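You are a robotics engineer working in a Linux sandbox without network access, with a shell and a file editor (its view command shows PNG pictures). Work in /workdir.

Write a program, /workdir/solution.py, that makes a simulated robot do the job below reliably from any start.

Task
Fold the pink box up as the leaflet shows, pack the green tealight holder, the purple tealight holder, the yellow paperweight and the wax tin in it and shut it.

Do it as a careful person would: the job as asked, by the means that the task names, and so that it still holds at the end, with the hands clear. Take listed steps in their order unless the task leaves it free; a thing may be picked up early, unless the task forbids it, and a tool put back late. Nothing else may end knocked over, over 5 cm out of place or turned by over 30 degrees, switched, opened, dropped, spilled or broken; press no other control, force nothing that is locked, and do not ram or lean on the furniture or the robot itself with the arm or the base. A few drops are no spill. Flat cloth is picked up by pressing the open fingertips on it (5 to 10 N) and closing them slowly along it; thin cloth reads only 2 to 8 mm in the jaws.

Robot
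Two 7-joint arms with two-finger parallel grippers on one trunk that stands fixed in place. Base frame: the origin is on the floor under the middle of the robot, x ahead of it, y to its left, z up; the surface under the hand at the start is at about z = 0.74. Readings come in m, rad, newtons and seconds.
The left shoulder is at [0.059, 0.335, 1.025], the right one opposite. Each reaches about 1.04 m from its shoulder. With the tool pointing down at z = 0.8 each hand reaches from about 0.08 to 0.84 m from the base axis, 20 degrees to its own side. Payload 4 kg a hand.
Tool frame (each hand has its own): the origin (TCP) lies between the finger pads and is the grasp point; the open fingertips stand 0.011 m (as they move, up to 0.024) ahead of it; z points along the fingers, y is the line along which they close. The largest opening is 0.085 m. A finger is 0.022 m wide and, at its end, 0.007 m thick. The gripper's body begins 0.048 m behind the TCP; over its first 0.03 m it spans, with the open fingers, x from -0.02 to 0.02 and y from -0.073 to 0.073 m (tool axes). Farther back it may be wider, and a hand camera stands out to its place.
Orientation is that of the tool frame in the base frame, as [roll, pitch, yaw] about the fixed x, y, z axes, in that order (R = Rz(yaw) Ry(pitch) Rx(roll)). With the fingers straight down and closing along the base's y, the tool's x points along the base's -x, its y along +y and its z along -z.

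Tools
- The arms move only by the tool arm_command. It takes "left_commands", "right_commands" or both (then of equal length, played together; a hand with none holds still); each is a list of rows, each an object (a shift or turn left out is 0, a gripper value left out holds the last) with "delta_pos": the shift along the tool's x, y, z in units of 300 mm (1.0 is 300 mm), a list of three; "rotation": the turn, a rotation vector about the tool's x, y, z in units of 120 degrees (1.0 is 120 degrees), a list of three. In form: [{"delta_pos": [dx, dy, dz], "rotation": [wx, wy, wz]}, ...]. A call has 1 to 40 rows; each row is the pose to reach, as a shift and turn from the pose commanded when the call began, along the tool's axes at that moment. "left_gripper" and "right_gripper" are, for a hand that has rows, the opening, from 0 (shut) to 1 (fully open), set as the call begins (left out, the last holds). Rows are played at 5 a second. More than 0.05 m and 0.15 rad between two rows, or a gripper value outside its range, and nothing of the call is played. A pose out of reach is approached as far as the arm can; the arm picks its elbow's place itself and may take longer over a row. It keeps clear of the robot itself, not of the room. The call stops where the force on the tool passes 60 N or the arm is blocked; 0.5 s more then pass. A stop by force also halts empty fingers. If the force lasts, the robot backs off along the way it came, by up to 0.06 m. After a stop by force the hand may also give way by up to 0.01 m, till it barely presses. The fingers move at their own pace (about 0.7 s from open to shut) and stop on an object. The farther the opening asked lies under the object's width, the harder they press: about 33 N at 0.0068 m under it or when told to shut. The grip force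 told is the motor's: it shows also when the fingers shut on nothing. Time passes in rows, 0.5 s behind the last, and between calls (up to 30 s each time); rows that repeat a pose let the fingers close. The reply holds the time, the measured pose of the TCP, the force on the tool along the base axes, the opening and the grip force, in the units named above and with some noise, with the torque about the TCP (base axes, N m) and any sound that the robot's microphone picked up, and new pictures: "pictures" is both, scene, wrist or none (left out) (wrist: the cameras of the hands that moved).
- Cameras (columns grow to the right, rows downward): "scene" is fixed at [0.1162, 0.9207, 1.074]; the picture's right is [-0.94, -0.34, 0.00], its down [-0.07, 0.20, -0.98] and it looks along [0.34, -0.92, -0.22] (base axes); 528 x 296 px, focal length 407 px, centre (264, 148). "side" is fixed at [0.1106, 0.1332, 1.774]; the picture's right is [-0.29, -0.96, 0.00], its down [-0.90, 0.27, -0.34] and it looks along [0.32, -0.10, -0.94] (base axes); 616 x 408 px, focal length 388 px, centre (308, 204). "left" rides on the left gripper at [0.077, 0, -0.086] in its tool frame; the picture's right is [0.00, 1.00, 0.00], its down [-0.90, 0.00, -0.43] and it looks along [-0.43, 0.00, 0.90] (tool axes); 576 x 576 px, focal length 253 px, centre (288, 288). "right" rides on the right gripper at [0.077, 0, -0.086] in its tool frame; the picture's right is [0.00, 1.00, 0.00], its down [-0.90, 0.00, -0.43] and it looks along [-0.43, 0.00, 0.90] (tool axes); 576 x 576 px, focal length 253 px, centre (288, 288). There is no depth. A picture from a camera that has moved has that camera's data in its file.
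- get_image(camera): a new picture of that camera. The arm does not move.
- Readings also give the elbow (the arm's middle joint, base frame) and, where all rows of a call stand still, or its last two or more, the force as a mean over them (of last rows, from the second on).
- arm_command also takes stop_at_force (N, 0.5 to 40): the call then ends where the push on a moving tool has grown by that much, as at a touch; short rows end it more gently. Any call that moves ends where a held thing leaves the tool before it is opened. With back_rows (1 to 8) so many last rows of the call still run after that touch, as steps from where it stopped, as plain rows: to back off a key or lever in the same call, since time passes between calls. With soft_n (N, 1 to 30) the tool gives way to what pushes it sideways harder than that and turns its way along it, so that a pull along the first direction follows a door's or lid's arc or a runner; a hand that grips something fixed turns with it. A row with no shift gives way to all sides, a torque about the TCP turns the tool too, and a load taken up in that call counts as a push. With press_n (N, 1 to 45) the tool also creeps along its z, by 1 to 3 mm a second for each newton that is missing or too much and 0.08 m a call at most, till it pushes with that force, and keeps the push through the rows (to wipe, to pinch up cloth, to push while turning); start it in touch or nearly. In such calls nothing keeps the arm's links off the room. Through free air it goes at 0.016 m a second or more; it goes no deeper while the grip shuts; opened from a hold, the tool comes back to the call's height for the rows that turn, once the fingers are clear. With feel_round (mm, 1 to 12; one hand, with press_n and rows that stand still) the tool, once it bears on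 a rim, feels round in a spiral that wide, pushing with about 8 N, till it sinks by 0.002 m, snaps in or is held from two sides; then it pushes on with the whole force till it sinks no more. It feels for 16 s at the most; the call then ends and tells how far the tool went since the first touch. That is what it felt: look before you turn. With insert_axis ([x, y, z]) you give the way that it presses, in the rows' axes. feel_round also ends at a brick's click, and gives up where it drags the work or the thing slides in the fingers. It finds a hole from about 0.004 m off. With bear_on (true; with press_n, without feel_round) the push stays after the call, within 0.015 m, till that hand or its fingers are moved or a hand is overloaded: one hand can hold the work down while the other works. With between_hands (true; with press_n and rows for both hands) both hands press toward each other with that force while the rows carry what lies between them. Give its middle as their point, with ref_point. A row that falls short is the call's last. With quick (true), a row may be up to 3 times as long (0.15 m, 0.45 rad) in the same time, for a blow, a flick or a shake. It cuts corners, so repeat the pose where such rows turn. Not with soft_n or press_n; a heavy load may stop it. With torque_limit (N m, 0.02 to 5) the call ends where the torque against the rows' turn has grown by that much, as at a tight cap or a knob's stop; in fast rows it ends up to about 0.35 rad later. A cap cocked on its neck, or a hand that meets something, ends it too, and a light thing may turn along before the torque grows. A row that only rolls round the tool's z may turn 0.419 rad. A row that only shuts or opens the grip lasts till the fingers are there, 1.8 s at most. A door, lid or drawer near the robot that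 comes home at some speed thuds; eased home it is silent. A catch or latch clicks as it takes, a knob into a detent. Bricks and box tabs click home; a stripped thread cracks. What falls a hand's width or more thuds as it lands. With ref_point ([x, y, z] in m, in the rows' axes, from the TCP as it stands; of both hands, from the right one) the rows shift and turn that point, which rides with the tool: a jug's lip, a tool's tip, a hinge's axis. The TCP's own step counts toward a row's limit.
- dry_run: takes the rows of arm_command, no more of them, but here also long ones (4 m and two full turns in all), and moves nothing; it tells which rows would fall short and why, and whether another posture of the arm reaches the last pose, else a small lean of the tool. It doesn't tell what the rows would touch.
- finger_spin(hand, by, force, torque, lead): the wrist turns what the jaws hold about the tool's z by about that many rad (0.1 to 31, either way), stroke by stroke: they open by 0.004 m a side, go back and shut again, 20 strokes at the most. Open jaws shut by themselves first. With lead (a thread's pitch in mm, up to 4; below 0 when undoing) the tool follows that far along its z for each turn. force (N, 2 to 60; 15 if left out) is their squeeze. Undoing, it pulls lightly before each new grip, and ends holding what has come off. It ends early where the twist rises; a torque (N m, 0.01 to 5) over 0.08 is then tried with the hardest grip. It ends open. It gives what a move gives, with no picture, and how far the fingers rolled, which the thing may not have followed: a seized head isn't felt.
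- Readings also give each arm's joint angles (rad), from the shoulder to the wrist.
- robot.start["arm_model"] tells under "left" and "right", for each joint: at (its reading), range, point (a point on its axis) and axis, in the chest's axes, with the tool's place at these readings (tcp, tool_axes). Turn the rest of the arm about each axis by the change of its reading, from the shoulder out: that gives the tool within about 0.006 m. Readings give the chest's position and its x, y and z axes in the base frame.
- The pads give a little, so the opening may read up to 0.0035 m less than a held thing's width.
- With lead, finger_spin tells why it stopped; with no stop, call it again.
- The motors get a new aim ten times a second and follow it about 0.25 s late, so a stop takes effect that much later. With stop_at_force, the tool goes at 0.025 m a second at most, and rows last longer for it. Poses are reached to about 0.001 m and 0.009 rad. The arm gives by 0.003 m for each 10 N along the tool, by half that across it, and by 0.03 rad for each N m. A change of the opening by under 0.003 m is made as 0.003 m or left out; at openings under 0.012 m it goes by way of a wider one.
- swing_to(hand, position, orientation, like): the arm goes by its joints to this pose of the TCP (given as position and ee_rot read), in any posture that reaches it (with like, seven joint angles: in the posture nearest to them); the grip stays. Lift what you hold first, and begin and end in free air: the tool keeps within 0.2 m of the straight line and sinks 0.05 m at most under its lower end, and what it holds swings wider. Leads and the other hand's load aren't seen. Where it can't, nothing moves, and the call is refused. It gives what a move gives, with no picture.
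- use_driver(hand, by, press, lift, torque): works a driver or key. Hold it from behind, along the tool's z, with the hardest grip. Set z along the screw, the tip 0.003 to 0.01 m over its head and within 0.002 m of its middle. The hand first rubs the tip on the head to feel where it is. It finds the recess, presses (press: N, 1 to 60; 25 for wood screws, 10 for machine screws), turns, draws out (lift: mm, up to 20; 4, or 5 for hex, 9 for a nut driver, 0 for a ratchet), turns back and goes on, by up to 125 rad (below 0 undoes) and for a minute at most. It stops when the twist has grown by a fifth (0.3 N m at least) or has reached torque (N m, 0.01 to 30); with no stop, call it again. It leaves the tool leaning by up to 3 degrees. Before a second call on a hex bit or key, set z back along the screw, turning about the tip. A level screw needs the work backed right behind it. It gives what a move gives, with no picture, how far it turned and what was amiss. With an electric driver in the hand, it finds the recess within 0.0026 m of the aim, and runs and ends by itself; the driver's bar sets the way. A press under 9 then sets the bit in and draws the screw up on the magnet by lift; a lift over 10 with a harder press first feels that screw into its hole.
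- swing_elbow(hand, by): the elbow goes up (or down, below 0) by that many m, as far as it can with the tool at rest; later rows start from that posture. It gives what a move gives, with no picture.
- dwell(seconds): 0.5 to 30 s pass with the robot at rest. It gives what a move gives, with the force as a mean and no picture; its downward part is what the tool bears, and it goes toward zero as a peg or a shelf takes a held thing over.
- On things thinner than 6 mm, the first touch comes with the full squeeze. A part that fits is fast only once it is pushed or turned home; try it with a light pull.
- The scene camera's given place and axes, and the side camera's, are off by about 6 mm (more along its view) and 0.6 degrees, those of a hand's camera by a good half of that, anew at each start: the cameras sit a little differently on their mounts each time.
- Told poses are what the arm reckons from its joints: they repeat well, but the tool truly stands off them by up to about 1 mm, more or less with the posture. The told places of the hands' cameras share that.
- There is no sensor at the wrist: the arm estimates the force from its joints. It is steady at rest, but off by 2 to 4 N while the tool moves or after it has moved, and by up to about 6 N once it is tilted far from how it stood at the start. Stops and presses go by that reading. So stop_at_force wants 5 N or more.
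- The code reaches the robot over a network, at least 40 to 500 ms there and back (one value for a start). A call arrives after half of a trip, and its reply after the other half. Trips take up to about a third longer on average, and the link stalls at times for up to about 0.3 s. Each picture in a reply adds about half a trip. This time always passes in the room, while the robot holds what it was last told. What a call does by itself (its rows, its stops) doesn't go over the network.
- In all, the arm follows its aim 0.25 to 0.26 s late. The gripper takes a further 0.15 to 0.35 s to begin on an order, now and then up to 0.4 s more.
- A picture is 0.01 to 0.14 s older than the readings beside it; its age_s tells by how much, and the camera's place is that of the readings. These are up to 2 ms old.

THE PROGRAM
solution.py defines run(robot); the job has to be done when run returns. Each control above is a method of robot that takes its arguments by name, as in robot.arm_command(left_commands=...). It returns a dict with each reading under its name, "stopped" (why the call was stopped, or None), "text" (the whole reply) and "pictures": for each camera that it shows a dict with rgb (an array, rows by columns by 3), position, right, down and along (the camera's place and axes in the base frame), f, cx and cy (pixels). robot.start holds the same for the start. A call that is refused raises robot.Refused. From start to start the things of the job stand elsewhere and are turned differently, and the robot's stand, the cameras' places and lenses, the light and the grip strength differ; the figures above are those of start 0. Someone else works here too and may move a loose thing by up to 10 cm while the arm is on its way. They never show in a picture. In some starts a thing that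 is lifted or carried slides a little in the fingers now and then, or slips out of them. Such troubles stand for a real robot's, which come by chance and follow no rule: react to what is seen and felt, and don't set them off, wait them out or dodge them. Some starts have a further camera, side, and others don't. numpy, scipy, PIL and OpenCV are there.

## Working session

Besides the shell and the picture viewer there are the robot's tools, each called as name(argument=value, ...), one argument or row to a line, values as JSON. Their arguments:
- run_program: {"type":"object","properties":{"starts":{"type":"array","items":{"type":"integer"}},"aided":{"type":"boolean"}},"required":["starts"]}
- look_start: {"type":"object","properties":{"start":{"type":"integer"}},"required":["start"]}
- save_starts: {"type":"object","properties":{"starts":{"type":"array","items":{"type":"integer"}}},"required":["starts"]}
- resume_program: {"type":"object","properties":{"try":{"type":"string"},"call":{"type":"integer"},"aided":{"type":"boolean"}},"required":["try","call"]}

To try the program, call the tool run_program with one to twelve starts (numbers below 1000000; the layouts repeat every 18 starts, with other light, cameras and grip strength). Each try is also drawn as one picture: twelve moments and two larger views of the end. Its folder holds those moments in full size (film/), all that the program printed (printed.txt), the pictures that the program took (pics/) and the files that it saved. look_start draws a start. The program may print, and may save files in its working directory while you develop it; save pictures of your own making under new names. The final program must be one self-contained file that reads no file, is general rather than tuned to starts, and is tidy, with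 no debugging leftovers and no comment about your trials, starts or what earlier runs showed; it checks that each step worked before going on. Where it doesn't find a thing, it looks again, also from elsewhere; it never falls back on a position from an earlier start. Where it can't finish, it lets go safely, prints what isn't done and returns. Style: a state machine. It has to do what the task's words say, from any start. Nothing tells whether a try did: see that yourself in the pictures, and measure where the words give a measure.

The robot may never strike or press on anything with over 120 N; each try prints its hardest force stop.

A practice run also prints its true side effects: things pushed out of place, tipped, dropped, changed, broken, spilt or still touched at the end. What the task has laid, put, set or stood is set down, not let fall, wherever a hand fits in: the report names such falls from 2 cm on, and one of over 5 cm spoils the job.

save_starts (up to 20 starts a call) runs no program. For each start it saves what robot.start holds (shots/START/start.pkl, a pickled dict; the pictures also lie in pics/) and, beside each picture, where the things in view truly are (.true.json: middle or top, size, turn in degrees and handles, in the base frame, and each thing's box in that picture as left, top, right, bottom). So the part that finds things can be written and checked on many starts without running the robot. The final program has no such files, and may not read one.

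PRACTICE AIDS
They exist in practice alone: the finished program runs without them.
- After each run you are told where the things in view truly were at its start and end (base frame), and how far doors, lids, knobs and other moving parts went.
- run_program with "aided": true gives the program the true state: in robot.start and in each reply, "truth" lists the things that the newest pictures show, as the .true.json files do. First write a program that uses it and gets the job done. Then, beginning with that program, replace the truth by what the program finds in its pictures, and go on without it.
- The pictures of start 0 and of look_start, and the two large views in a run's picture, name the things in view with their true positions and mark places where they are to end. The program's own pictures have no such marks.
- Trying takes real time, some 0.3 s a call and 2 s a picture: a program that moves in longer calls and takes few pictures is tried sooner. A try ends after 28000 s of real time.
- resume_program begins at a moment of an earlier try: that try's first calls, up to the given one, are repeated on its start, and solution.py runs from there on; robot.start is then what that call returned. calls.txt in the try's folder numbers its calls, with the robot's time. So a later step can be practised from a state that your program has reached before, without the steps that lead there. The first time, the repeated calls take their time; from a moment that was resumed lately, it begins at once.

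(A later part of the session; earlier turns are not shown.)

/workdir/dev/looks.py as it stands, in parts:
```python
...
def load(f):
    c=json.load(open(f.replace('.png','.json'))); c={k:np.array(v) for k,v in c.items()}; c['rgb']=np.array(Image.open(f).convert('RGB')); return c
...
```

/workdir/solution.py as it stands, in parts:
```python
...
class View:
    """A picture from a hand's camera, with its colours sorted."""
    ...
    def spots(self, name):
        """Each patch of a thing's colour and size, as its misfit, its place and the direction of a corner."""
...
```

View /workdir/runs/063_start51/film.png

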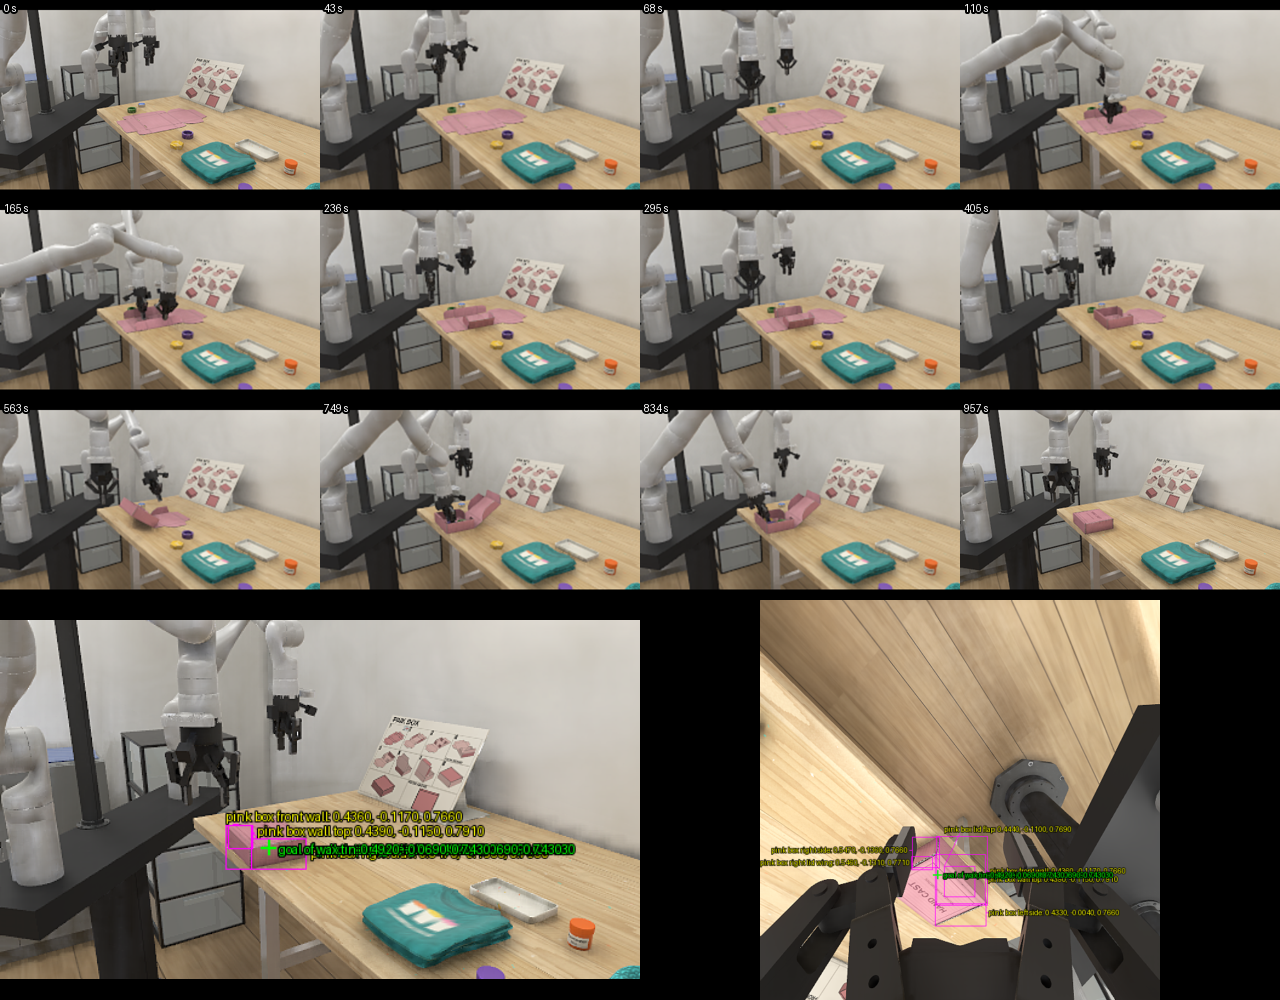

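View /workdir/runs/063_start54/film.png

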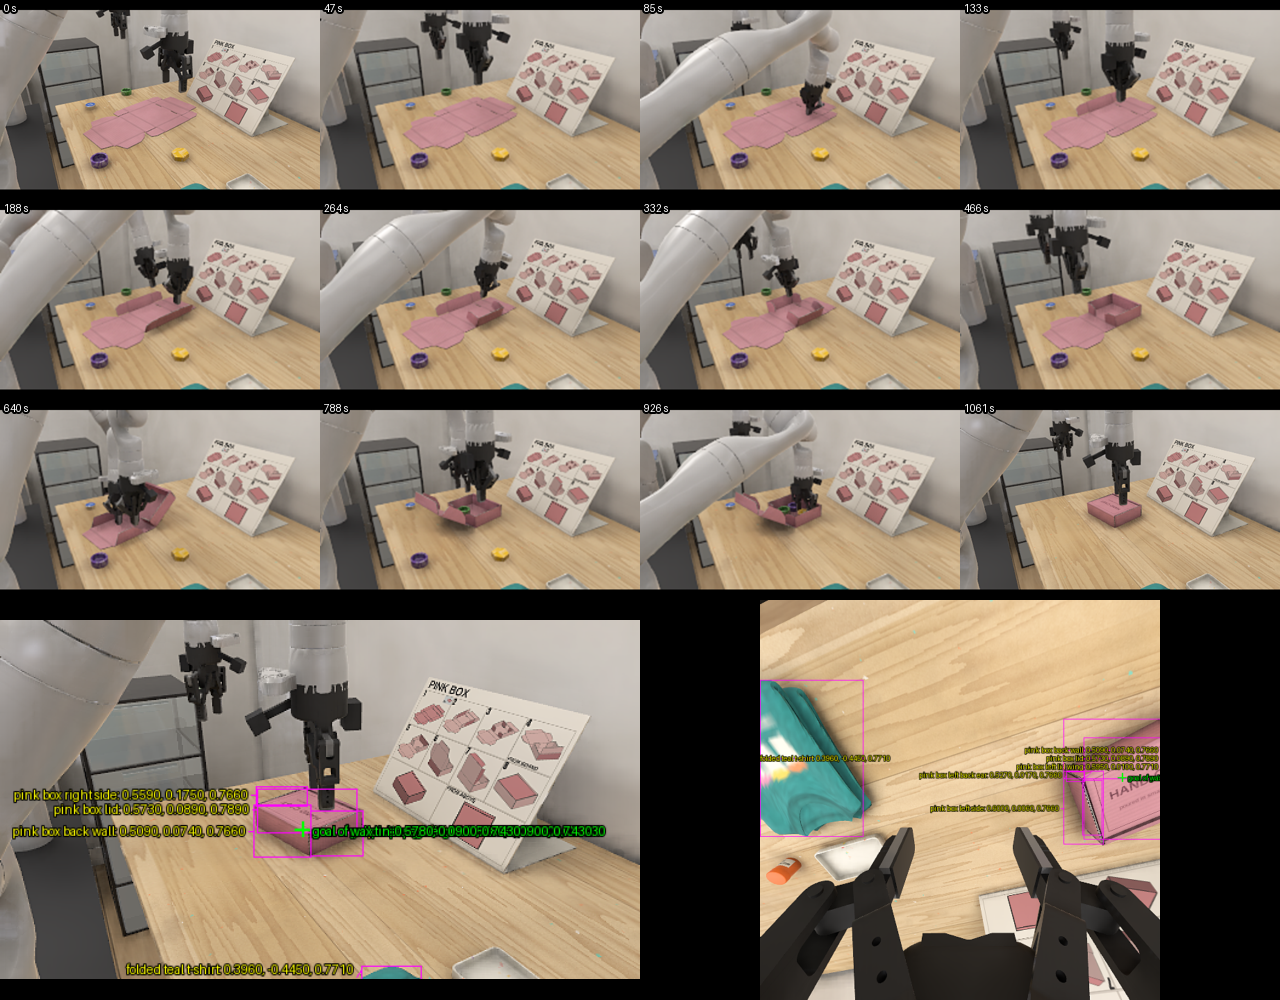

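```bash
cd /workdir && sed -n 365,400p runs/063_start51/calls.txt | cut -c1-260; echo; sed -n 335,365p runs/063_start54/calls.txt | cut -c1-260; ls runs/063_start51/pics | tail -40
```

```text
365 784.8 s swing_to
366 791.4 s swing_to
367 793.5 s arm_command
368 793.6 s get_image
369 793.8 s get_image
370 799.0 s swing_to
371 804.1 s swing_to
372 805.3 s arm_command
373 805.4 s get_image
374 805.6 s get_image
375 807.7 s arm_command
376 809.5 s arm_command
377 813.4 s arm_command
378 814.6 s arm_command
379 814.7 s get_image
380 815.9 s arm_command
381 816.9 s arm_command
382 819.3 s arm_command
383 822.9 s arm_command
384 826.5 s arm_command
385 829.3 s arm_command
386 829.4 s get_image
387 831.2 s arm_command
388 832.9 s arm_command
389 834.1 s arm_command
390 834.9 s arm_command
391 836.8 s arm_command
392 838.3 s arm_command
393 838.4 s get_image
394 839.3 s arm_command
395 841.8 s arm_command
396 850.4 s swing_to
397 852.0 s arm_command
398 852.2 s get_image
399 853.4 s arm_command
400 854.4 s arm_command

335 840.9 s get_image
336 841.6 s get_image
337 847.2 s swing_to
338 852.7 s swing_to
339 854.2 s arm_command
340 854.6 s get_image
341 855.4 s get_image
342 858.3 s arm_command
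343 860.4 s arm_command
344 865.4 s swing_to
345 868.5 s arm_command
346 868.9 s get_image
347 870.5 s arm_command
348 871.9 s arm_command
349 874.7 s arm_command
350 878.5 s arm_command
351 879.9 s arm_command
352 883.9 s arm_command
353 884.4 s get_image
354 886.5 s arm_command
355 888.5 s arm_command
356 890.0 s arm_command
357 891.9 s arm_command
358 894.1 s arm_command
359 895.6 s arm_command
360 896.1 s get_image
361 897.5 s arm_command
362 900.4 s arm_command
363 902.9 s arm_command
364 903.4 s get_image
365 905.2 s arm_command
373_left.json
373_left.png
380_left.json
380_left.png
385_right.json
385_right.png
392_right.json
392_right.png
400_right.json
400_right.png
404_right.json
404_right.png
418_left.json
418_left.png
419_right.json
419_right.png
423_left.json
423_left.png
424_right.json
424_right.png
429_right.json
429_right.png
436_right.json
436_right.png
444_right.json
444_right.png
449_left.json
449_left.png
456_left.json
456_left.png
463_left.json
463_left.png
468_left.json
468_left.png
475_right.json
475_right.png
485_right.json
485_right.png
498_right.json
498_right.png
```

```bash
cd /workdir && sed -n 345,366p runs/063_start51/calls.txt | cut -c1-260; echo; sed -n 318,336p runs/063_start54/calls.txt; ls runs/063_start54/pics | grep png | tail -28 | tr '\n' ' '; ls runs/063_start51/pics | grep png | tail -28 | tr '\n' ' '; cat dev/m.py
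```

```text
345 747.3 s arm_command
346 749.0 s arm_command
347 750.2 s arm_command
348 751.0 s arm_command
349 752.8 s arm_command
350 754.0 s arm_command
351 754.2 s get_image
352 755.1 s arm_command
353 757.1 s arm_command
354 760.4 s arm_command
355 760.6 s get_image
356 761.7 s arm_command
357 762.7 s arm_command
358 764.9 s arm_command
359 765.8 s arm_command
360 767.6 s arm_command
361 768.4 s arm_command
362 769.2 s arm_command
363 770.5 s arm_command
364 772.9 s arm_command
365 784.8 s swing_to
366 791.4 s swing_to

318 792.7 s arm_command
319 797.6 s swing_to
320 800.4 s arm_command
321 800.9 s get_image
322 802.8 s arm_command
323 804.3 s arm_command
324 807.0 s arm_command
325 810.1 s arm_command
326 811.2 s arm_command
327 813.4 s arm_command
328 814.5 s arm_command
329 815.9 s arm_command
330 817.8 s arm_command
331 820.0 s arm_command
332 832.7 s swing_to
333 838.1 s swing_to
334 840.5 s arm_command
335 840.9 s get_image
336 841.6 s get_image
287_right.png 305_right.png 311_right.png 319_left.png 332_left.png 337_left.png 345_left.png 351_left.png 358_left.png 365_left.png 371_right.png 386_left.png 387_right.png 391_left.png 392_right.png 397_right.png 405_right.png 412_right.png 416_right.png 423_right.png 431_right.png 436_left.png 443_left.png 450_left.png 456_right.png 463_left.png 473_left.png 486_left.png 304_right.png 322_right.png 326_right.png 334_left.png 346_left.png 352_left.png 360_left.png 365_left.png 373_left.png 380_left.png 385_right.png 392_right.png 400_right.png 404_right.png 418_left.png 419_right.png 423_left.png 424_right.png 429_right.png 436_right.png 444_right.png 449_left.png 456_left.png 463_left.png 468_left.png 475_right.png 485_right.png 498_right.png import sys
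from PIL import Image
# usage: m.py out cols scale files[:x0,y0,x1,y1]
out,cols,sc=sys.argv[1],int(sys.argv[2]),float(sys.argv[3])
ims=[]
for f in sys.argv[4:]:
    c=None
    if ':' in f: f,c=f.split(':'); c=tuple(map(int,c.split(',')))
    im=Image.open(f).convert('RGB')
    if c: im=im.crop(c)
    ims.append(im.resize((int(im.width*sc),int(im.height*sc)),Image.LANCZOS))
w=max(i.width for i in ims); h=max(i.height for i in ims)
W=Image.new('RGB',(w*cols,h*((len(ims)+cols-1)//cols)))
for k,i in enumerate(ims): W.paste(i,((k%cols)*w,(k//cols)*h))
W.save(out)
```

```bash
cd /workdir && P=runs/063_start51/pics; Q=runs/063_start54/pics; python3 dev/m.py dev/a.png 3 0.7 $P/404_right.png $P/424_right.png $P/429_right.png $Q/371_right.png $Q/392_right.png $Q/397_right.png
```

```text
(no output)
```

View /workdir/dev/a.png

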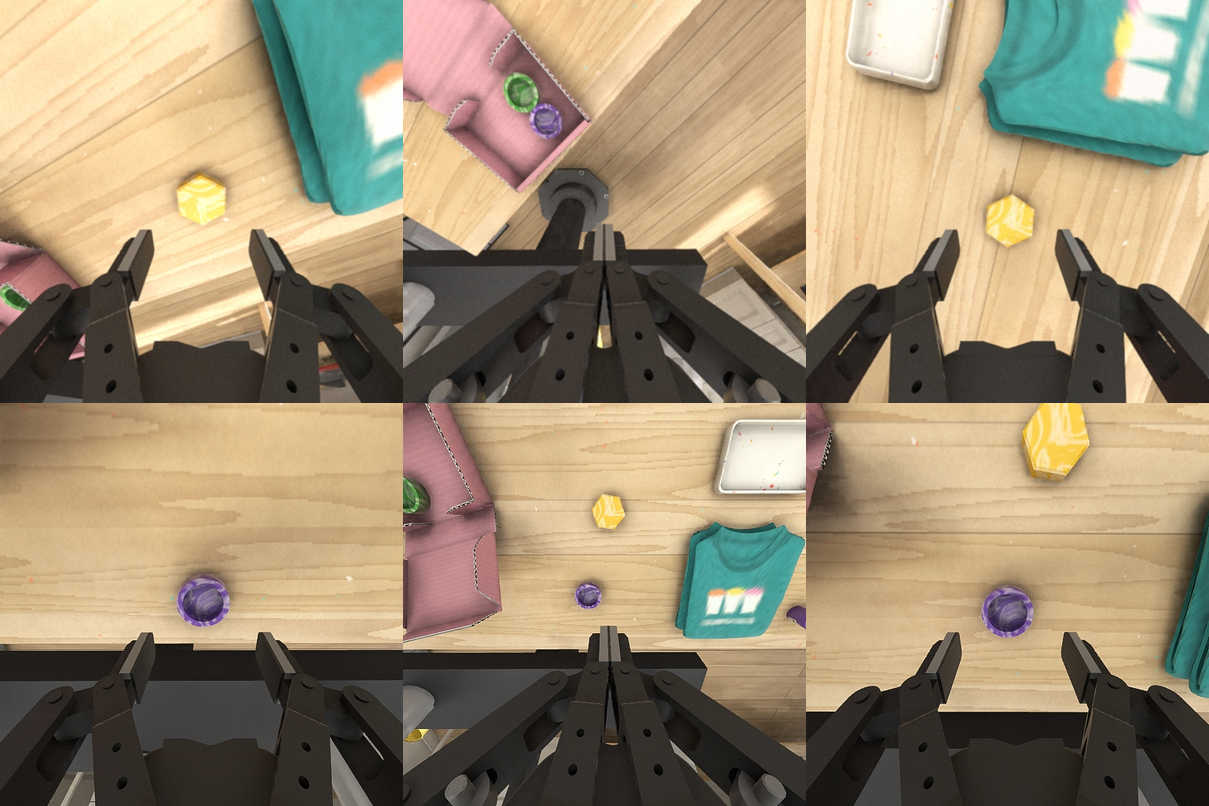

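```bash
cd /workdir && cat > dev/w1.py <<'E'
import sys, json, numpy as np
sys.path.insert(0,'/workdir')
from PIL import Image
import solution as S
def view(p):
    j=json.load(open(p+'.json')); j['rgb']=np.array(Image.open(p+'.png').convert('RGB'))
    return S.View('right',j,np.zeros(6)), j
name=sys.argv[1]
for p in sys.argv[2:]:
    v,j=view(p)
    print(p,[(round(m,2),np.round(x[:2])) for m,x,c in v.spots(name) if m<3])
E
python3 dev/w1.py 'yellow paperweight' runs/063_start51/pics/404_right runs/063_start51/pics/429_right; python3 dev/w1.py 'purple tealight holder' runs/063_start54/pics/371_right runs/063_start54/pics/397_right; rm -rf __pycache__
```

```text
runs/063_start51/pics/404_right [(np.float64(0.42), array([ 741., -251.]))]
runs/063_start51/pics/429_right [(np.float64(0.9), array([ 814., -189.]))]
runs/063_start54/pics/371_right [(np.float64(0.43), array([ 286., -117.]))]
runs/063_start54/pics/397_right [(np.float64(0.42), array([ 368., -170.]))]
```

run_program(
  starts=[57,58,59,60,61,62],
  aided=false,
)

```text
start 57: the program ran to its end; ended at 905 s after 434 calls; force stops 0; side effects: none; picture: runs/064_start57/film.png
truly, at the start (base frame, m): pink box middle [0.441, 0.015, 0.741], turned -95.0 degrees; green tealight holder middle [0.397, 0.286, 0.751], turned -60.0 degrees; pink box inside top [0.443, 0.015, 0.743], turned -95.0 degrees; purple tealight holder middle [0.399, -0.26, 0.751], turned -172.0 degrees; yellow paperweight middle [0.619, -0.171, 0.749], turned -21.0 degrees; wax tin middle [0.53, 0.223, 0.749], turned -11.0 degrees; pink box right side middle [0.431, -0.095, 0.741], turned to 0.0 degrees (shut 90.0, open 0.0); pink box right back ear middle [0.526, -0.104, 0.741], turned to 0.0 degrees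 (shut 90.0, open 0.0); pink box left side middle [0.452, 0.126, 0.741], turned to 0.0 degrees (shut 90.0, open 0.0); pink box right front ear middle [0.334, -0.086, 0.741], turned to -0.0 degrees (shut 90.0, open 0.0); pink box left back ear middle [0.547, 0.117, 0.741], turned to 0.0 degrees (shut 90.0, open 0.0); pink box back wall middle [0.537, 0.006, 0.741], turned to -0.0 degrees (shut 90.0, open 0.0); pink box left front ear middle [0.355, 0.135, 0.741], turned to -0.0 degrees (shut 90.0, open 0.0); pink box front wall middle [0.345, 0.024, 0.741], turned to -0.0 degrees (shut 90.0, open 0.0); pink box right lid wing middle [0.621, -0.102, 0.741], turned to 0.0 degrees (shut 90.0, open 0.0); pink box wall top middle [0.318, 0.027, 0.741], turned to -0.0 degrees (shut 90.0, open 0.0)
truly, at the end (base frame, m): pink box middle [0.357, 0.026, 0.741], turned -94.0 degrees; green tealight holder middle [0.383, -0.008, 0.754], turned -79.0 degrees; pink box inside top [0.359, 0.026, 0.743], turned -94.0 degrees; purple tealight holder middle [0.33, -0.004, 0.754], turned -162.0 degrees; yellow paperweight middle [0.337, 0.063, 0.752], turned -4.0 degrees; wax tin middle [0.391, 0.059, 0.752], turned -14.0 degrees; pink box left lid wing middle [0.367, 0.108, 0.772], turned to 88.7 degrees (shut 90.0, open 0.0); pink box right lid wing middle [0.356, -0.056, 0.771], turned to 88.7 degrees (shut 90.0, open 0.0); pink box left side middle [0.363, 0.113, 0.766], turned to 89.4 degrees (shut 90.0, open 0.0); pink box right side middle [0.351, -0.06, 0.766], turned to 89.4 degrees (shut 90.0, open 0.0); pink box right back ear middle [0.421, -0.037, 0.766], turned to 89.4 degrees (shut 90.0, open 0.0); pink box left back ear middle [0.43, 0.081, 0.766], turned to 89.4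 degrees (shut 90.0, open 0.0); pink box left front ear middle [0.293, 0.089, 0.766], turned to 89.6 degrees (shut 90.0, open 0.0); pink box right front ear middle [0.285, -0.026, 0.766], turned to 89.6 degrees (shut 90.0, open 0.0); pink box lid middle [0.364, 0.026, 0.79], turned to 93.0 degrees (shut 90.0, open 0.0); folded teal t-shirt middle [0.396, -0.495, 0.771], turned -89.0 degrees
truly, parts that move: pink box right side turns from 90 (shut) to 0 (open) degrees: 0 at the start, 0 to 136.1 on the way, 89.4 at the end; pink box right back ear turns from 90 (shut) to 0 (open) degrees: 0 at the start, -2.9 to 161.6 on the way, 89.4 at the end; pink box left side turns from 90 (shut) to 0 (open) degrees: 0 at the start, 0 to 135.8 on the way, 89.4 at the end; pink box right front ear turns from 90 (shut) to 0 (open) degrees: -0 at the start, -2.9 to 164.3 on the way, 89.6 at the end; pink box left back ear turns from 90 (shut) to 0 (open) degrees: 0 at the start, -2.3 to 164 on the way, 89.4 at the end; pink box back wall turns from 90 (shut) to 0 (open) degrees: -0 at the start, -1.3 to 90.5 on the way, 87.4 at the end; pink box left front ear turns from 90 (shut) to 0 (open) degrees: -0 at the start, -2.4 to 162.1 on the way, 89.6 at the end; pink box front wall turns from 90 (shut) to 0 (open) degrees: -0 at the start, -0.1 to 90.6 on the way, 89.4 at the end
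The box is folded, packed and shut.

start 58: the program ran to its end; ended at 1094 s after 447 calls; force stops 0; side effects: none; picture: runs/064_start58/film.png
truly, at the start (base frame, m): pink box middle [0.522, -0.041, 0.741], turned -92.0 degrees; green tealight holder middle [0.361, 0.232, 0.751], turned 54.0 degrees; pink box inside top [0.523, -0.041, 0.743], turned -92.0 degrees; purple tealight holder middle [0.314, 0.109, 0.751], turned 137.0 degrees; yellow paperweight middle [0.422, -0.221, 0.749], turned 98.0 degrees; wax tin middle [0.505, 0.168, 0.749], turned -121.0 degrees; pink box right side middle [0.517, -0.152, 0.741], turned to 0.0 degrees (shut 90.0, open 0.0); pink box right front ear middle [0.419, -0.147, 0.741], turned to -0.0 degrees (shut 90.0, open 0.0); pink box right back ear middle [0.612, -0.156, 0.741], turned to 0.0 degrees (shut 90.0, open 0.0); folded teal t-shirt middle [0.446, -0.445, 0.771], turned -89.0 degrees; pink box front wall middle [0.425, -0.036, 0.741], turned to -0.0 degrees (shut 90.0, open 0.0); pink box wall top middle [0.398, -0.035, 0.741], turned to -0.0 degrees (shut 90.0, open 0.0); folded teal t-shirt middle [0.449, -0.44, 0.75], turned -91.0 degrees; pink box back wall middle [0.618, -0.045, 0.741], turned to -0.0 degrees (shut 90.0, open 0.0); pink box right lid wing middle [0.707, -0.149, 0.741], turned to 0.0 degrees (shut 90.0, open 0.0); pink box inner wall middle [0.37, -0.034, 0.741], turned to 0.0 degrees (shut 90.0, open 0.0)
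truly, at the end (base frame, m): pink box middle [0.369, -0.033, 0.741], turned -93.0 degrees; green tealight holder middle [0.4, -0.069, 0.754], turned 52.0 degrees; pink box inside top [0.371, -0.033, 0.743], turned -93.0 degrees; purple tealight holder middle [0.344, -0.066, 0.754], turned -179.0 degrees; yellow paperweight middle [0.349, 0.004, 0.752], turned 117.0 degrees; wax tin middle [0.404, 0.0, 0.752], turned 172.0 degrees; folded teal t-shirt middle [0.446, -0.445, 0.771], turned -89.0 degrees; folded teal t-shirt middle [0.449, -0.44, 0.75], turned -91.0 degrees; pink box right lid wing middle [0.369, -0.115, 0.77], turned to 90.2 degrees (shut 90.0, open 0.0); pink box right side middle [0.365, -0.119, 0.766], turned to 89.3 degrees (shut 90.0, open 0.0); pink box left lid wing middle [0.376, 0.049, 0.77], turned to 89.7 degrees (shut 90.0, open 0.0); pink box left side middle [0.373, 0.054, 0.766], turned to 89.3 degrees (shut 90.0, open 0.0); pink box right back ear middle [0.435, -0.095, 0.766], turned to 89.5 degrees (shut 90.0, open 0.0); pink box left back ear middle [0.44, 0.023, 0.766], turned to 89.5 degrees (shut 90.0, open 0.0); pink box left front ear middle [0.303, 0.028, 0.766], turned to 89.6 degrees (shut 90.0, open 0.0); pink box right front ear middle [0.298, -0.087, 0.766], turned to 89.6 degrees (shut 90.0, open 0.0)
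truly, parts that move: pink box right side turns from 90 (shut) to 0 (open) degrees: 0 at the start, 0 to 135.5 on the way, 89.3 at the end; pink box right front ear turns from 90 (shut) to 0 (open) degrees: -0 at the start, -1.8 to 159.2 on the way, 89.6 at the end; pink box right back ear turns from 90 (shut) to 0 (open) degrees: 0 at the start, -1.8 to 161.5 on the way, 89.5 at the end; pink box front wall turns from 90 (shut) to 0 (open) degrees: -0 at the start, -0.1 to 90.6 on the way, 89.4 at the end; pink box wall top turns from 90 (shut) to 0 (open) degrees: -0 at the start, -0 to 90 on the way, 87.3 at the end; pink box back wall turns from 90 (shut) to 0 (open) degrees: -0 at the start, -1.5 to 90.5 on the way, 89.2 at the end; pink box right lid wing turns from 90 (shut) to 0 (open) degrees: 0 at the start, 0 to 170.9 on the way, 90.2 at the end; pink box inner wall turns from 90 (shut) to 0 (open) degrees: 0 at the start, 0 to 134.9 on the way, 91.9 at the end
Could not pack the wax tin: the wax tin is not between the fingers.
The box is folded, packed and shut.

start 59: the program ran to its end; ended at 1375 s after 583 calls; force stops 0; side effects: none; picture: runs/064_start59/film.png
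truly, at the start (base frame, m): pink box middle [0.513, 0.056, 0.741], turned -75.0 degrees; green tealight holder middle [0.431, 0.305, 0.751], turned -132.0 degrees; pink box inside top [0.515, 0.057, 0.743], turned -75.0 degrees; purple tealight holder middle [0.432, -0.24, 0.751], turned 61.0 degrees; yellow paperweight middle [0.435, -0.161, 0.749], turned -2.0 degrees; wax tin middle [0.645, 0.323, 0.749], turned -146.0 degrees; pink box left back ear middle [0.576, 0.189, 0.741], turned to 0.0 degrees (shut 90.0, open 0.0); pink box left side middle [0.484, 0.164, 0.741], turned to 0.0 degrees (shut 90.0, open 0.0); pink box left lid wing middle [0.67, 0.204, 0.741], turned to 0.0 degrees (shut 90.0, open 0.0); pink box right front ear middle [0.449, -0.076, 0.741], turned to -0.0 degrees (shut 90.0, open 0.0); pink box right side middle [0.543, -0.051, 0.741], turned to 0.0 degrees (shut 90.0, open 0.0); pink box left front ear middle [0.39, 0.138, 0.741], turned to -0.0 degrees (shut 90.0, open 0.0); pink box back wall middle [0.606, 0.082, 0.741], turned to -0.0 degrees (shut 90.0, open 0.0); pink box lid middle [0.694, 0.106, 0.741], turned to -0.0 degrees (shut 90.0, open 0.0); pink box right back ear middle [0.635, -0.025, 0.741], turned to 0.0 degrees (shut 90.0, open 0.0); folded teal t-shirt middle [0.496, -0.445, 0.771], turned -89.0 degrees
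truly, at the end (base frame, m): pink box middle [0.429, 0.03, 0.741], turned -73.0 degrees; green tealight holder middle [0.468, 0.007, 0.754], turned -129.0 degrees; pink box inside top [0.431, 0.03, 0.743], turned -73.0 degrees; purple tealight holder middle [0.413, -0.008, 0.754], turned 48.0 degrees; yellow paperweight middle [0.393, 0.059, 0.752], turned -42.0 degrees; wax tin middle [0.611, 0.339, 0.762], turned -98.0 degrees; pink box left lid wing middle [0.558, 0.155, 0.823], turned to 88.7 degrees (shut 90.0, open 0.0); pink box right side middle [0.454, -0.053, 0.766], turned to 89.1 degrees (shut 90.0, open 0.0); pink box left side middle [0.404, 0.113, 0.766], turned to 89.1 degrees (shut 90.0, open 0.0); pink box left back ear middle [0.479, 0.107, 0.766], turned to 86.3 degrees (shut 90.0, open 0.0); pink box right front ear middle [0.38, -0.045, 0.766], turned to 89.6 degrees (shut 90.0, open 0.0); folded teal t-shirt middle [0.496, -0.445, 0.771], turned -89.0 degrees; folded teal t-shirt middle [0.499, -0.44, 0.75], turned -91.0 degrees; pink box wall top middle [0.363, 0.01, 0.791], turned to 88.3 degrees (shut 90.0, open 0.0); pink box lid flap middle [0.642, 0.095, 0.863], turned to 55.7 degrees (shut 90.0, open 0.0); pink box right back ear middle [0.513, -0.006, 0.766], turned to 86.1 degrees (shut 90.0, open 0.0)
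truly, parts that move: pink box left back ear turns from 90 (shut) to 0 (open) degrees: 0 at the start, -2 to 162.1 on the way, 86.3 at the end; pink box left side turns from 90 (shut) to 0 (open) degrees: 0 at the start, 0 to 135.6 on the way, 89.1 at the end; pink box left lid wing turns from 90 (shut) to 0 (open) degrees: 0 at the start, 0 to 170.1 on the way, 88.7 at the end; pink box right front ear turns from 90 (shut) to 0 (open) degrees: -0 at the start, -1.5 to 161.2 on the way, 89.6 at the end; pink box right side turns from 90 (shut) to 0 (open) degrees: 0 at the start, 0 to 135.3 on the way, 89.1 at the end; pink box left front ear turns from 90 (shut) to 0 (open) degrees: -0 at the start, -2 to 162.7 on the way, 89.6 at the end; pink box back wall turns from 90 (shut) to 0 (open) degrees: -0 at the start, -1.8 to 90 on the way, 34 at the end; pink box lid turns from 90 (shut) to 0 (open) degrees: -0 at the start, -0.1 to 0.2 on the way, -0.1 at the end
Could not pack the wax tin: the wax tin is not between the fingers.
Could not pack the wax tin: the wax tin is nowhere to be seen.
Could not pack the wax tin: the wax tin is nowhere to be seen.
Could not pack the wax tin: the wax tin is nowhere to be seen.
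Could not pack the wax tin: the wax tin is nowhere to be seen.
Could not pack the wax tin: the wax tin is nowhere to be seen.
Not done: pack the wax tin; shut the lid.

start 60: the program ran to its end; ended at 903 s after 410 calls; force stops 0; side effects: none; picture: runs/064_start60/film.png
truly, at the start (base frame, m): pink box middle [0.405, -0.029, 0.741], turned -61.0 degrees; green tealight holder middle [0.435, 0.271, 0.751], turned -18.0 degrees; pink box inside top [0.407, -0.028, 0.743], turned -61.0 degrees; purple tealight holder middle [0.412, -0.259, 0.751], turned -124.0 degrees; yellow paperweight middle [0.544, -0.21, 0.749], turned -105.0 degrees; wax tin middle [0.321, 0.171, 0.749], turned 40.0 degrees; pink box left lid wing middle [0.523, 0.152, 0.741], turned to 0.0 degrees (shut 90.0, open 0.0); pink box right side middle [0.459, -0.126, 0.741], turned to 0.0 degrees (shut 90.0, open 0.0); pink box left back ear middle [0.435, 0.115, 0.741], turned to 0.0 degrees (shut 90.0, open 0.0); pink box lid middle [0.569, 0.062, 0.741], turned to -0.0 degrees (shut 90.0, open 0.0); pink box right back ear middle [0.543, -0.079, 0.741], turned to 0.0 degrees (shut 90.0, open 0.0); pink box right front ear middle [0.374, -0.173, 0.741], turned to -0.0 degrees (shut 90.0, open 0.0); pink box lid flap middle [0.644, 0.104, 0.741], turned to 0.0 degrees (shut 90.0, open 0.0); pink box back wall middle [0.489, 0.018, 0.741], turned to -0.0 degrees (shut 90.0, open 0.0); pink box left side middle [0.351, 0.069, 0.741], turned to 0.0 degrees (shut 90.0, open 0.0); pink box right lid wing middle [0.62, -0.024, 0.741], turned to 0.0 degrees (shut 90.0, open 0.0)
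truly, at the end (base frame, m): pink box middle [0.394, -0.031, 0.741], turned -62.0 degrees; green tealight holder middle [0.436, -0.048, 0.754], turned -6.0 degrees; pink box inside top [0.395, -0.03, 0.743], turned -62.0 degrees; purple tealight holder middle [0.388, -0.075, 0.754], turned -110.0 degrees; yellow paperweight middle [0.356, -0.015, 0.752], turned -92.0 degrees; wax tin middle [0.409, 0.015, 0.752], turned 54.0 degrees; pink box left back ear middle [0.427, 0.054, 0.766], turned to 89.6 degrees (shut 90.0, open 0.0); pink box right side middle [0.434, -0.107, 0.766], turned to 89.3 degrees (shut 90.0, open 0.0); pink box right lid wing middle [0.434, -0.102, 0.77], turned to 89.2 degrees (shut 90.0, open 0.0); pink box right front ear middle [0.36, -0.113, 0.766], turned to 89.6 degrees (shut 90.0, open 0.0); pink box left lid wing middle [0.357, 0.043, 0.77], turned to 89.3 degrees (shut 90.0, open 0.0); folded teal t-shirt middle [0.396, -0.495, 0.771], turned -89.0 degrees; pink box left side middle [0.353, 0.046, 0.766], turned to 89.3 degrees (shut 90.0, open 0.0); folded teal t-shirt middle [0.399, -0.49, 0.75], turned -91.0 degrees; pink box wall top middle [0.333, -0.063, 0.791], turned to 86.7 degrees (shut 90.0, open 0.0); pink box back wall middle [0.457, 0.003, 0.766], turned to 90.0 degrees (shut 90.0, open 0.0)
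truly, parts that move: pink box left lid wing turns from 90 (shut) to 0 (open) degrees: 0 at the start, 0 to 170.4 on the way, 89.3 at the end; pink box right side turns from 90 (shut) to 0 (open) degrees: 0 at the start, 0 to 135.7 on the way, 89.3 at the end; pink box left back ear turns from 90 (shut) to 0 (open) degrees: 0 at the start, -2.9 to 161.7 on the way, 89.6 at the end; pink box lid turns from 90 (shut) to 0 (open) degrees: -0 at the start, -0.2 to 91.6 on the way, 91.6 at the end; pink box right back ear turns from 90 (shut) to 0 (open) degrees: 0 at the start, -2.2 to 164.8 on the way, 89.6 at the end; pink box right front ear turns from 90 (shut) to 0 (open) degrees: -0 at the start, -2.2 to 162.6 on the way, 89.6 at the end; pink box lid flap turns from 90 (shut) to 0 (open) degrees: 0 at the start, 0 to 110.9 on the way, 88.7 at the end; pink box back wall turns from 90 (shut) to 0 (open) degrees: -0 at the start, -1 to 90.5 on the way, 90 at the end
The box is folded, packed and shut.

start 61: the program ran to its end; ended at 959 s after 424 calls; force stops 0; side effects: none; picture: runs/064_start61/film.png
truly, at the start (base frame, m): pink box middle [0.427, 0.036, 0.741], turned -103.0 degrees; green tealight holder middle [0.514, 0.244, 0.751], turned 124.0 degrees; pink box inside top [0.429, 0.035, 0.743], turned -103.0 degrees; purple tealight holder middle [0.476, -0.268, 0.751], turned -67.0 degrees; yellow paperweight middle [0.383, -0.204, 0.749], turned 157.0 degrees; wax tin middle [0.367, 0.279, 0.749], turned -1.0 degrees; pink box left side middle [0.453, 0.144, 0.741], turned to 0.0 degrees (shut 90.0, open 0.0); pink box left back ear middle [0.546, 0.122, 0.741], turned to 0.0 degrees (shut 90.0, open 0.0); pink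 box left front ear middle [0.358, 0.166, 0.741], turned to -0.0 degrees (shut 90.0, open 0.0); pink box left lid wing middle [0.635, 0.09, 0.741], turned to 0.0 degrees (shut 90.0, open 0.0); pink box back wall middle [0.521, 0.014, 0.741], turned to -0.0 degrees (shut 90.0, open 0.0); pink box right back ear middle [0.495, -0.094, 0.741], turned to 0.0 degrees (shut 90.0, open 0.0); pink box right lid wing middle [0.59, -0.106, 0.741], turned to 0.0 degrees (shut 90.0, open 0.0); pink box front wall middle [0.334, 0.058, 0.741], turned to -0.0 degrees (shut 90.0, open 0.0); pink box right side middle [0.402, -0.073, 0.741], turned to 0.0 degrees (shut 90.0, open 0.0); pink box lid middle [0.61, -0.007, 0.741], turned to 0.0 degrees (shut 90.0, open 0.0)
truly, at the end (base frame, m): pink box middle [0.368, 0.046, 0.741], turned -103.0 degrees; green tealight holder middle [0.392, 0.007, 0.754], turned 114.0 degrees; pink box inside top [0.369, 0.046, 0.743], turned -103.0 degrees; purple tealight holder middle [0.337, 0.02, 0.754], turned -65.0 degrees; yellow paperweight middle [0.356, 0.086, 0.752], turned 166.0 degrees; wax tin middle [0.41, 0.073, 0.752], turned -14.0 degrees; pink box left side middle [0.387, 0.131, 0.766], turned to 89.3 degrees (shut 90.0, open 0.0); pink box left lid wing middle [0.39, 0.125, 0.771], turned to 89.4 degrees (shut 90.0, open 0.0); pink box right lid wing middle [0.353, -0.035, 0.771], turned to 89.4 degrees (shut 90.0, open 0.0); pink box right back ear middle [0.421, -0.027, 0.766], turned to 89.4 degrees (shut 90.0, open 0.0); pink box right side middle [0.348, -0.038, 0.766], turned to 89.3 degrees (shut 90.0, open 0.0); pink box left front ear middle [0.314, 0.118, 0.766], turned to 89.6 degrees (shut 90.0, open 0.0); pink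 box left back ear middle [0.448, 0.089, 0.766], turned to 89.4 degrees (shut 90.0, open 0.0); pink box back wall middle [0.438, 0.03, 0.766], turned to 88.0 degrees (shut 90.0, open 0.0); pink box lid middle [0.374, 0.045, 0.789], turned to 93.0 degrees (shut 90.0, open 0.0); pink box wall top middle [0.301, 0.062, 0.791], turned to 87.0 degrees (shut 90.0, open 0.0)
truly, parts that move: pink box left side turns from 90 (shut) to 0 (open) degrees: 0 at the start, 0 to 136.2 on the way, 89.3 at the end; pink box left back ear turns from 90 (shut) to 0 (open) degrees: 0 at the start, -3 to 162.5 on the way, 89.4 at the end; pink box left front ear turns from 90 (shut) to 0 (open) degrees: -0 at the start, -3 to 160.4 on the way, 89.6 at the end; pink box left lid wing turns from 90 (shut) to 0 (open) degrees: 0 at the start, 0 to 171.2 on the way, 89.4 at the end; pink box back wall turns from 90 (shut) to 0 (open) degrees: -0 at the start, -1.3 to 90.5 on the way, 88 at the end; pink box right back ear turns from 90 (shut) to 0 (open) degrees: 0 at the start, -2.8 to 163.6 on the way, 89.4 at the end; pink box right lid wing turns from 90 (shut) to 0 (open) degrees: 0 at the start, 0 to 170.3 on the way, 89.4 at the end; pink box front wall turns from 90 (shut) to 0 (open) degrees: -0 at the start, -0.1 to 90.6 on the way, 89.4 at the end
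The box is folded, packed and shut.

start 62: the program ran to its end; ended at 935 s after 424 calls; force stops 0; side effects: none; picture: runs/064_start62/film.png
truly, at the start (base frame, m): pink box middle [0.51, 0.003, 0.741], turned -108.0 degrees; green tealight holder middle [0.661, 0.202, 0.751], turned 130.0 degrees; pink box inside top [0.511, 0.003, 0.743], turned -108.0 degrees; purple tealight holder middle [0.577, -0.246, 0.751], turned 63.0 degrees; yellow paperweight middle [0.475, -0.351, 0.749], turned -47.0 degrees; wax tin middle [0.473, 0.231, 0.749], turned 161.0 degrees; pink box left front ear middle [0.452, 0.139, 0.741], turned to -0.0 degrees (shut 90.0, open 0.0); pink box left side middle [0.544, 0.109, 0.741], turned to 0.0 degrees (shut 90.0, open 0.0); pink box left back ear middle [0.635, 0.078, 0.741], turned to 0.0 degrees (shut 90.0, open 0.0); pink box front wall middle [0.418, 0.033, 0.741], turned to -0.0 degrees (shut 90.0, open 0.0); pink box wall top middle [0.392, 0.042, 0.741], turned to -0.0 degrees (shut 90.0, open 0.0); pink box inner wall middle [0.366, 0.051, 0.741], turned to -0.0 degrees (shut 90.0, open 0.0); pink box right side middle [0.475, -0.102, 0.741], turned to 0.0 degrees (shut 90.0, open 0.0); pink box back wall middle [0.601, -0.027, 0.741], turned to -0.0 degrees (shut 90.0, open 0.0); pink box right front ear middle [0.382, -0.072, 0.741], turned to -0.0 degrees (shut 90.0, open 0.0); pink box right back ear middle [0.565, -0.132, 0.741], turned to 0.0 degrees (shut 90.0, open 0.0)
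truly, at the end (base frame, m): pink box middle [0.418, 0.036, 0.741], turned -109.0 degrees; green tealight holder middle [0.432, -0.005, 0.754], turned 96.0 degrees; pink box inside top [0.42, 0.036, 0.743], turned -109.0 degrees; purple tealight holder middle [0.382, 0.013, 0.754], turned 74.0 degrees; yellow paperweight middle [0.406, 0.076, 0.752], turned 41.0 degrees; wax tin middle [0.456, 0.059, 0.752], turned 142.0 degrees; pink box left side middle [0.446, 0.118, 0.766], turned to 89.4 degrees (shut 90.0, open 0.0); pink box left lid wing middle [0.449, 0.113, 0.771], turned to 88.6 degrees (shut 90.0, open 0.0); pink box right lid wing middle [0.396, -0.043, 0.771], turned to 88.9 degrees (shut 90.0, open 0.0); pink box right side middle [0.39, -0.046, 0.766], turned to 89.4 degrees (shut 90.0, open 0.0); pink box left front ear middle [0.372, 0.113, 0.766], turned to 89.6 degrees (shut 90.0, open 0.0); pink box right back ear middle [0.464, -0.042, 0.766], turned to 89.4 degrees (shut 90.0, open 0.0); pink box wall top middle [0.353, 0.058, 0.791], turned to 88.6 degrees (shut 90.0, open 0.0); pink box left back ear middle [0.502, 0.07, 0.766], turned to 89.4 degrees (shut 90.0, open 0.0); pink box lid flap middle [0.361, 0.056, 0.769], turned to 86.5 degrees (shut 90.0, open 0.0); pink box lid middle [0.425, 0.034, 0.79], turned to 93.1 degrees (shut 90.0, open 0.0)
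truly, parts that move: pink box left front ear turns from 90 (shut) to 0 (open) degrees: -0 at the start, -1.4 to 164 on the way, 89.6 at the end; pink box left side turns from 90 (shut) to 0 (open) degrees: 0 at the start, 0 to 135.1 on the way, 89.4 at the end; pink box left back ear turns from 90 (shut) to 0 (open) degrees: 0 at the start, -1.4 to 163.4 on the way, 89.4 at the end; pink box front wall turns from 90 (shut) to 0 (open) degrees: -0 at the start, -0.1 to 90.6 on the way, 89.4 at the end; pink box wall top turns from 90 (shut) to 0 (open) degrees: -0 at the start, -0 to 90.4 on the way, 88.6 at the end; pink box inner wall turns from 90 (shut) to 0 (open) degrees: -0 at the start, -0 to 121.2 on the way, 90.6 at the end; pink box right side turns from 90 (shut) to 0 (open) degrees: 0 at the start, 0 to 135.7 on the way, 89.4 at the end; pink box back wall turns from 90 (shut) to 0 (open) degrees: -0 at the start, -1.3 to 90.5 on the way, 87.4 at the end
The box is folded, packed and shut.
```

```bash
cd /workdir; sed -n 375,415p runs/064_start59/calls.txt | tr '\n' ';'; echo; ls runs/064_start59/pics | grep png | tail -75 | tr '\n' ' '
```

```text
375 805.9 s arm_command;376 808.5 s arm_command;377 809.3 s arm_command;378 810.6 s arm_command;379 825.1 s swing_to;380 830.9 s swing_to;381 833.0 s arm_command;382 833.1 s get_image;383 833.3 s get_image;384 838.6 s swing_to;385 843.7 s swing_to;386 844.9 s arm_command;387 845.0 s get_image;388 845.3 s get_image;389 847.4 s arm_command;390 848.8 s arm_command;391 858.9 s swing_to;392 861.5 s arm_command;393 861.6 s get_image;394 862.6 s arm_command;395 864.6 s arm_command;396 878.1 s swing_to;397 883.3 s swing_to;398 885.3 s arm_command;399 885.4 s get_image;400 885.7 s get_image;401 891.8 s swing_to;402 897.8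 s swing_to;403 899.0 s arm_command;404 899.1 s get_image;405 899.4 s get_image;406 902.3 s swing_to;407 905.1 s swing_to;408 906.3 s arm_command;409 906.5 s get_image;410 906.7 s get_image;411 912.7 s swing_to;412 918.6 s swing_to;413 920.0 s arm_command;414 920.1 s get_image;415 920.4 s get_image;
361_left.png 368_left.png 375_left.png 381_right.png 388_right.png 395_right.png 400_right.png 408_right.png 415_right.png 419_left.png 433_left.png 434_right.png 438_left.png 439_right.png 445_left.png 451_left.png 452_right.png 456_left.png 457_right.png 462_left.png 463_right.png 467_left.png 468_right.png 476_left.png 477_right.png 482_left.png 483_right.png 488_left.png 494_left.png 495_right.png 500_left.png 501_right.png 505_left.png 506_right.png 510_left.png 511_right.png 519_left.png 520_right.png 525_left.png 526_right.png 531_left.png 537_left.png 538_right.png 543_left.png 544_right.png 548_left.png 549_right.png 553_left.png 554_right.png 562_left.png 563_right.png 567_left.png 568_right.png 574_left.png 580_left.png 581_right.png 585_left.png 586_right.png 590_left.png 591_right.png 596_left.png 597_right.png 605_left.png 606_right.png 610_left.png 611_right.png 616_left.png 623_left.png 624_right.png 628_left.png 629_right.png 633_left.png 634_right.png 638_left.png 639_right.png 
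```

View /workdir/runs/064_start59/film.png

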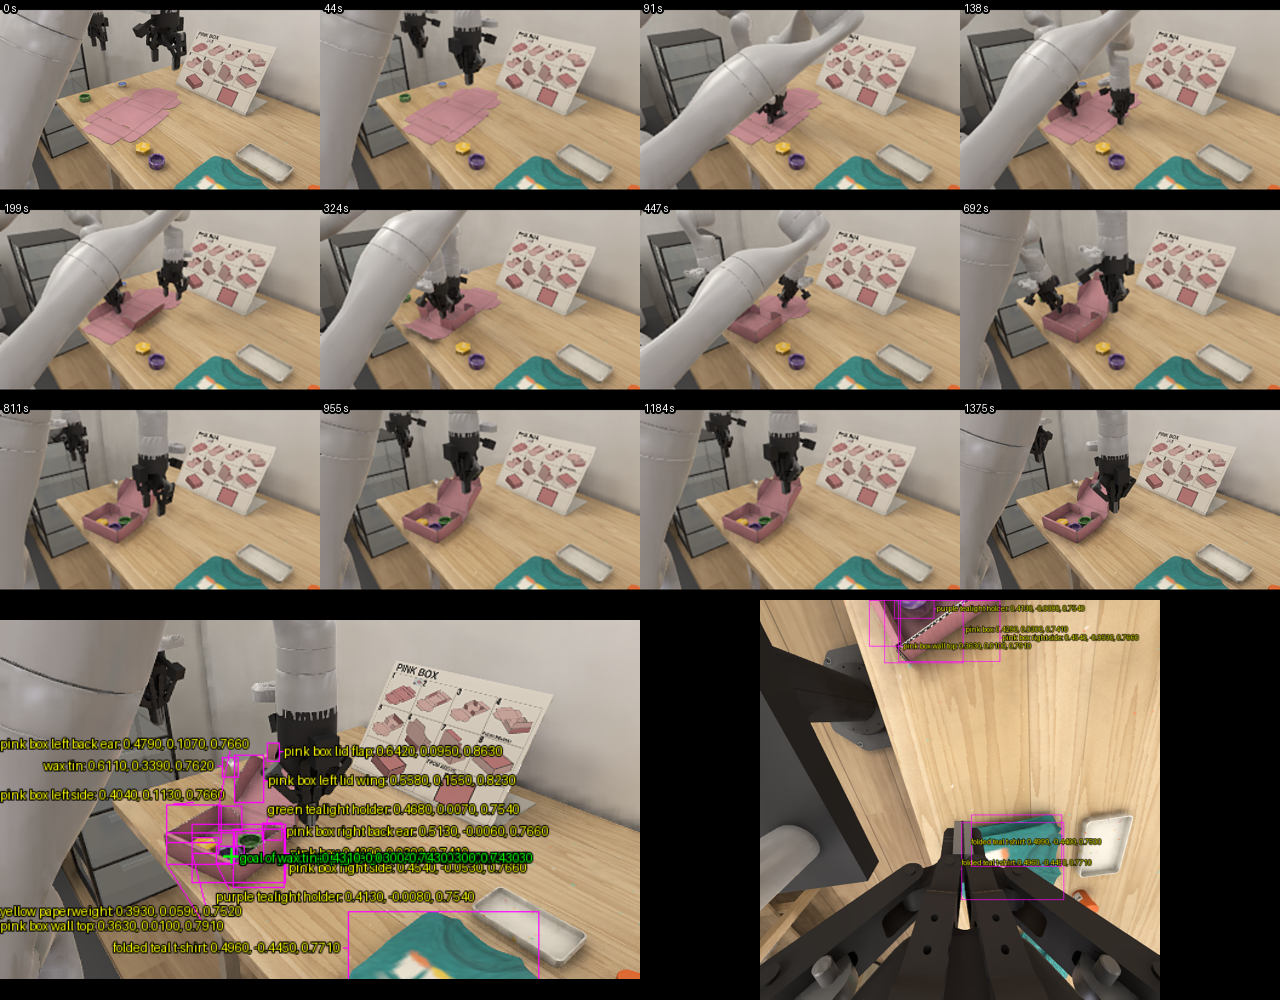

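```bash
cd /workdir && P=runs/064_start59/pics; python3 dev/m.py dev/a.png 3 0.72 $P/419_left.png $P/433_left.png $P/438_left.png $P/445_left.png $P/462_left.png $P/467_left.png; sed -n 362,380p runs/064_start59/calls.txt | tr '\n' ';'
```

```text
362 784.9 s arm_command;363 786.5 s arm_command;364 787.9 s arm_command;365 788.0 s get_image;366 789.0 s arm_command;367 791.6 s arm_command;368 794.9 s arm_command;369 795.0 s get_image;370 796.2 s arm_command;371 797.3 s arm_command;372 799.7 s arm_command;373 801.3 s arm_command;374 803.3 s arm_command;375 805.9 s arm_command;376 808.5 s arm_command;377 809.3 s arm_command;378 810.6 s arm_command;379 825.1 s swing_to;380 830.9 s swing_to;
```

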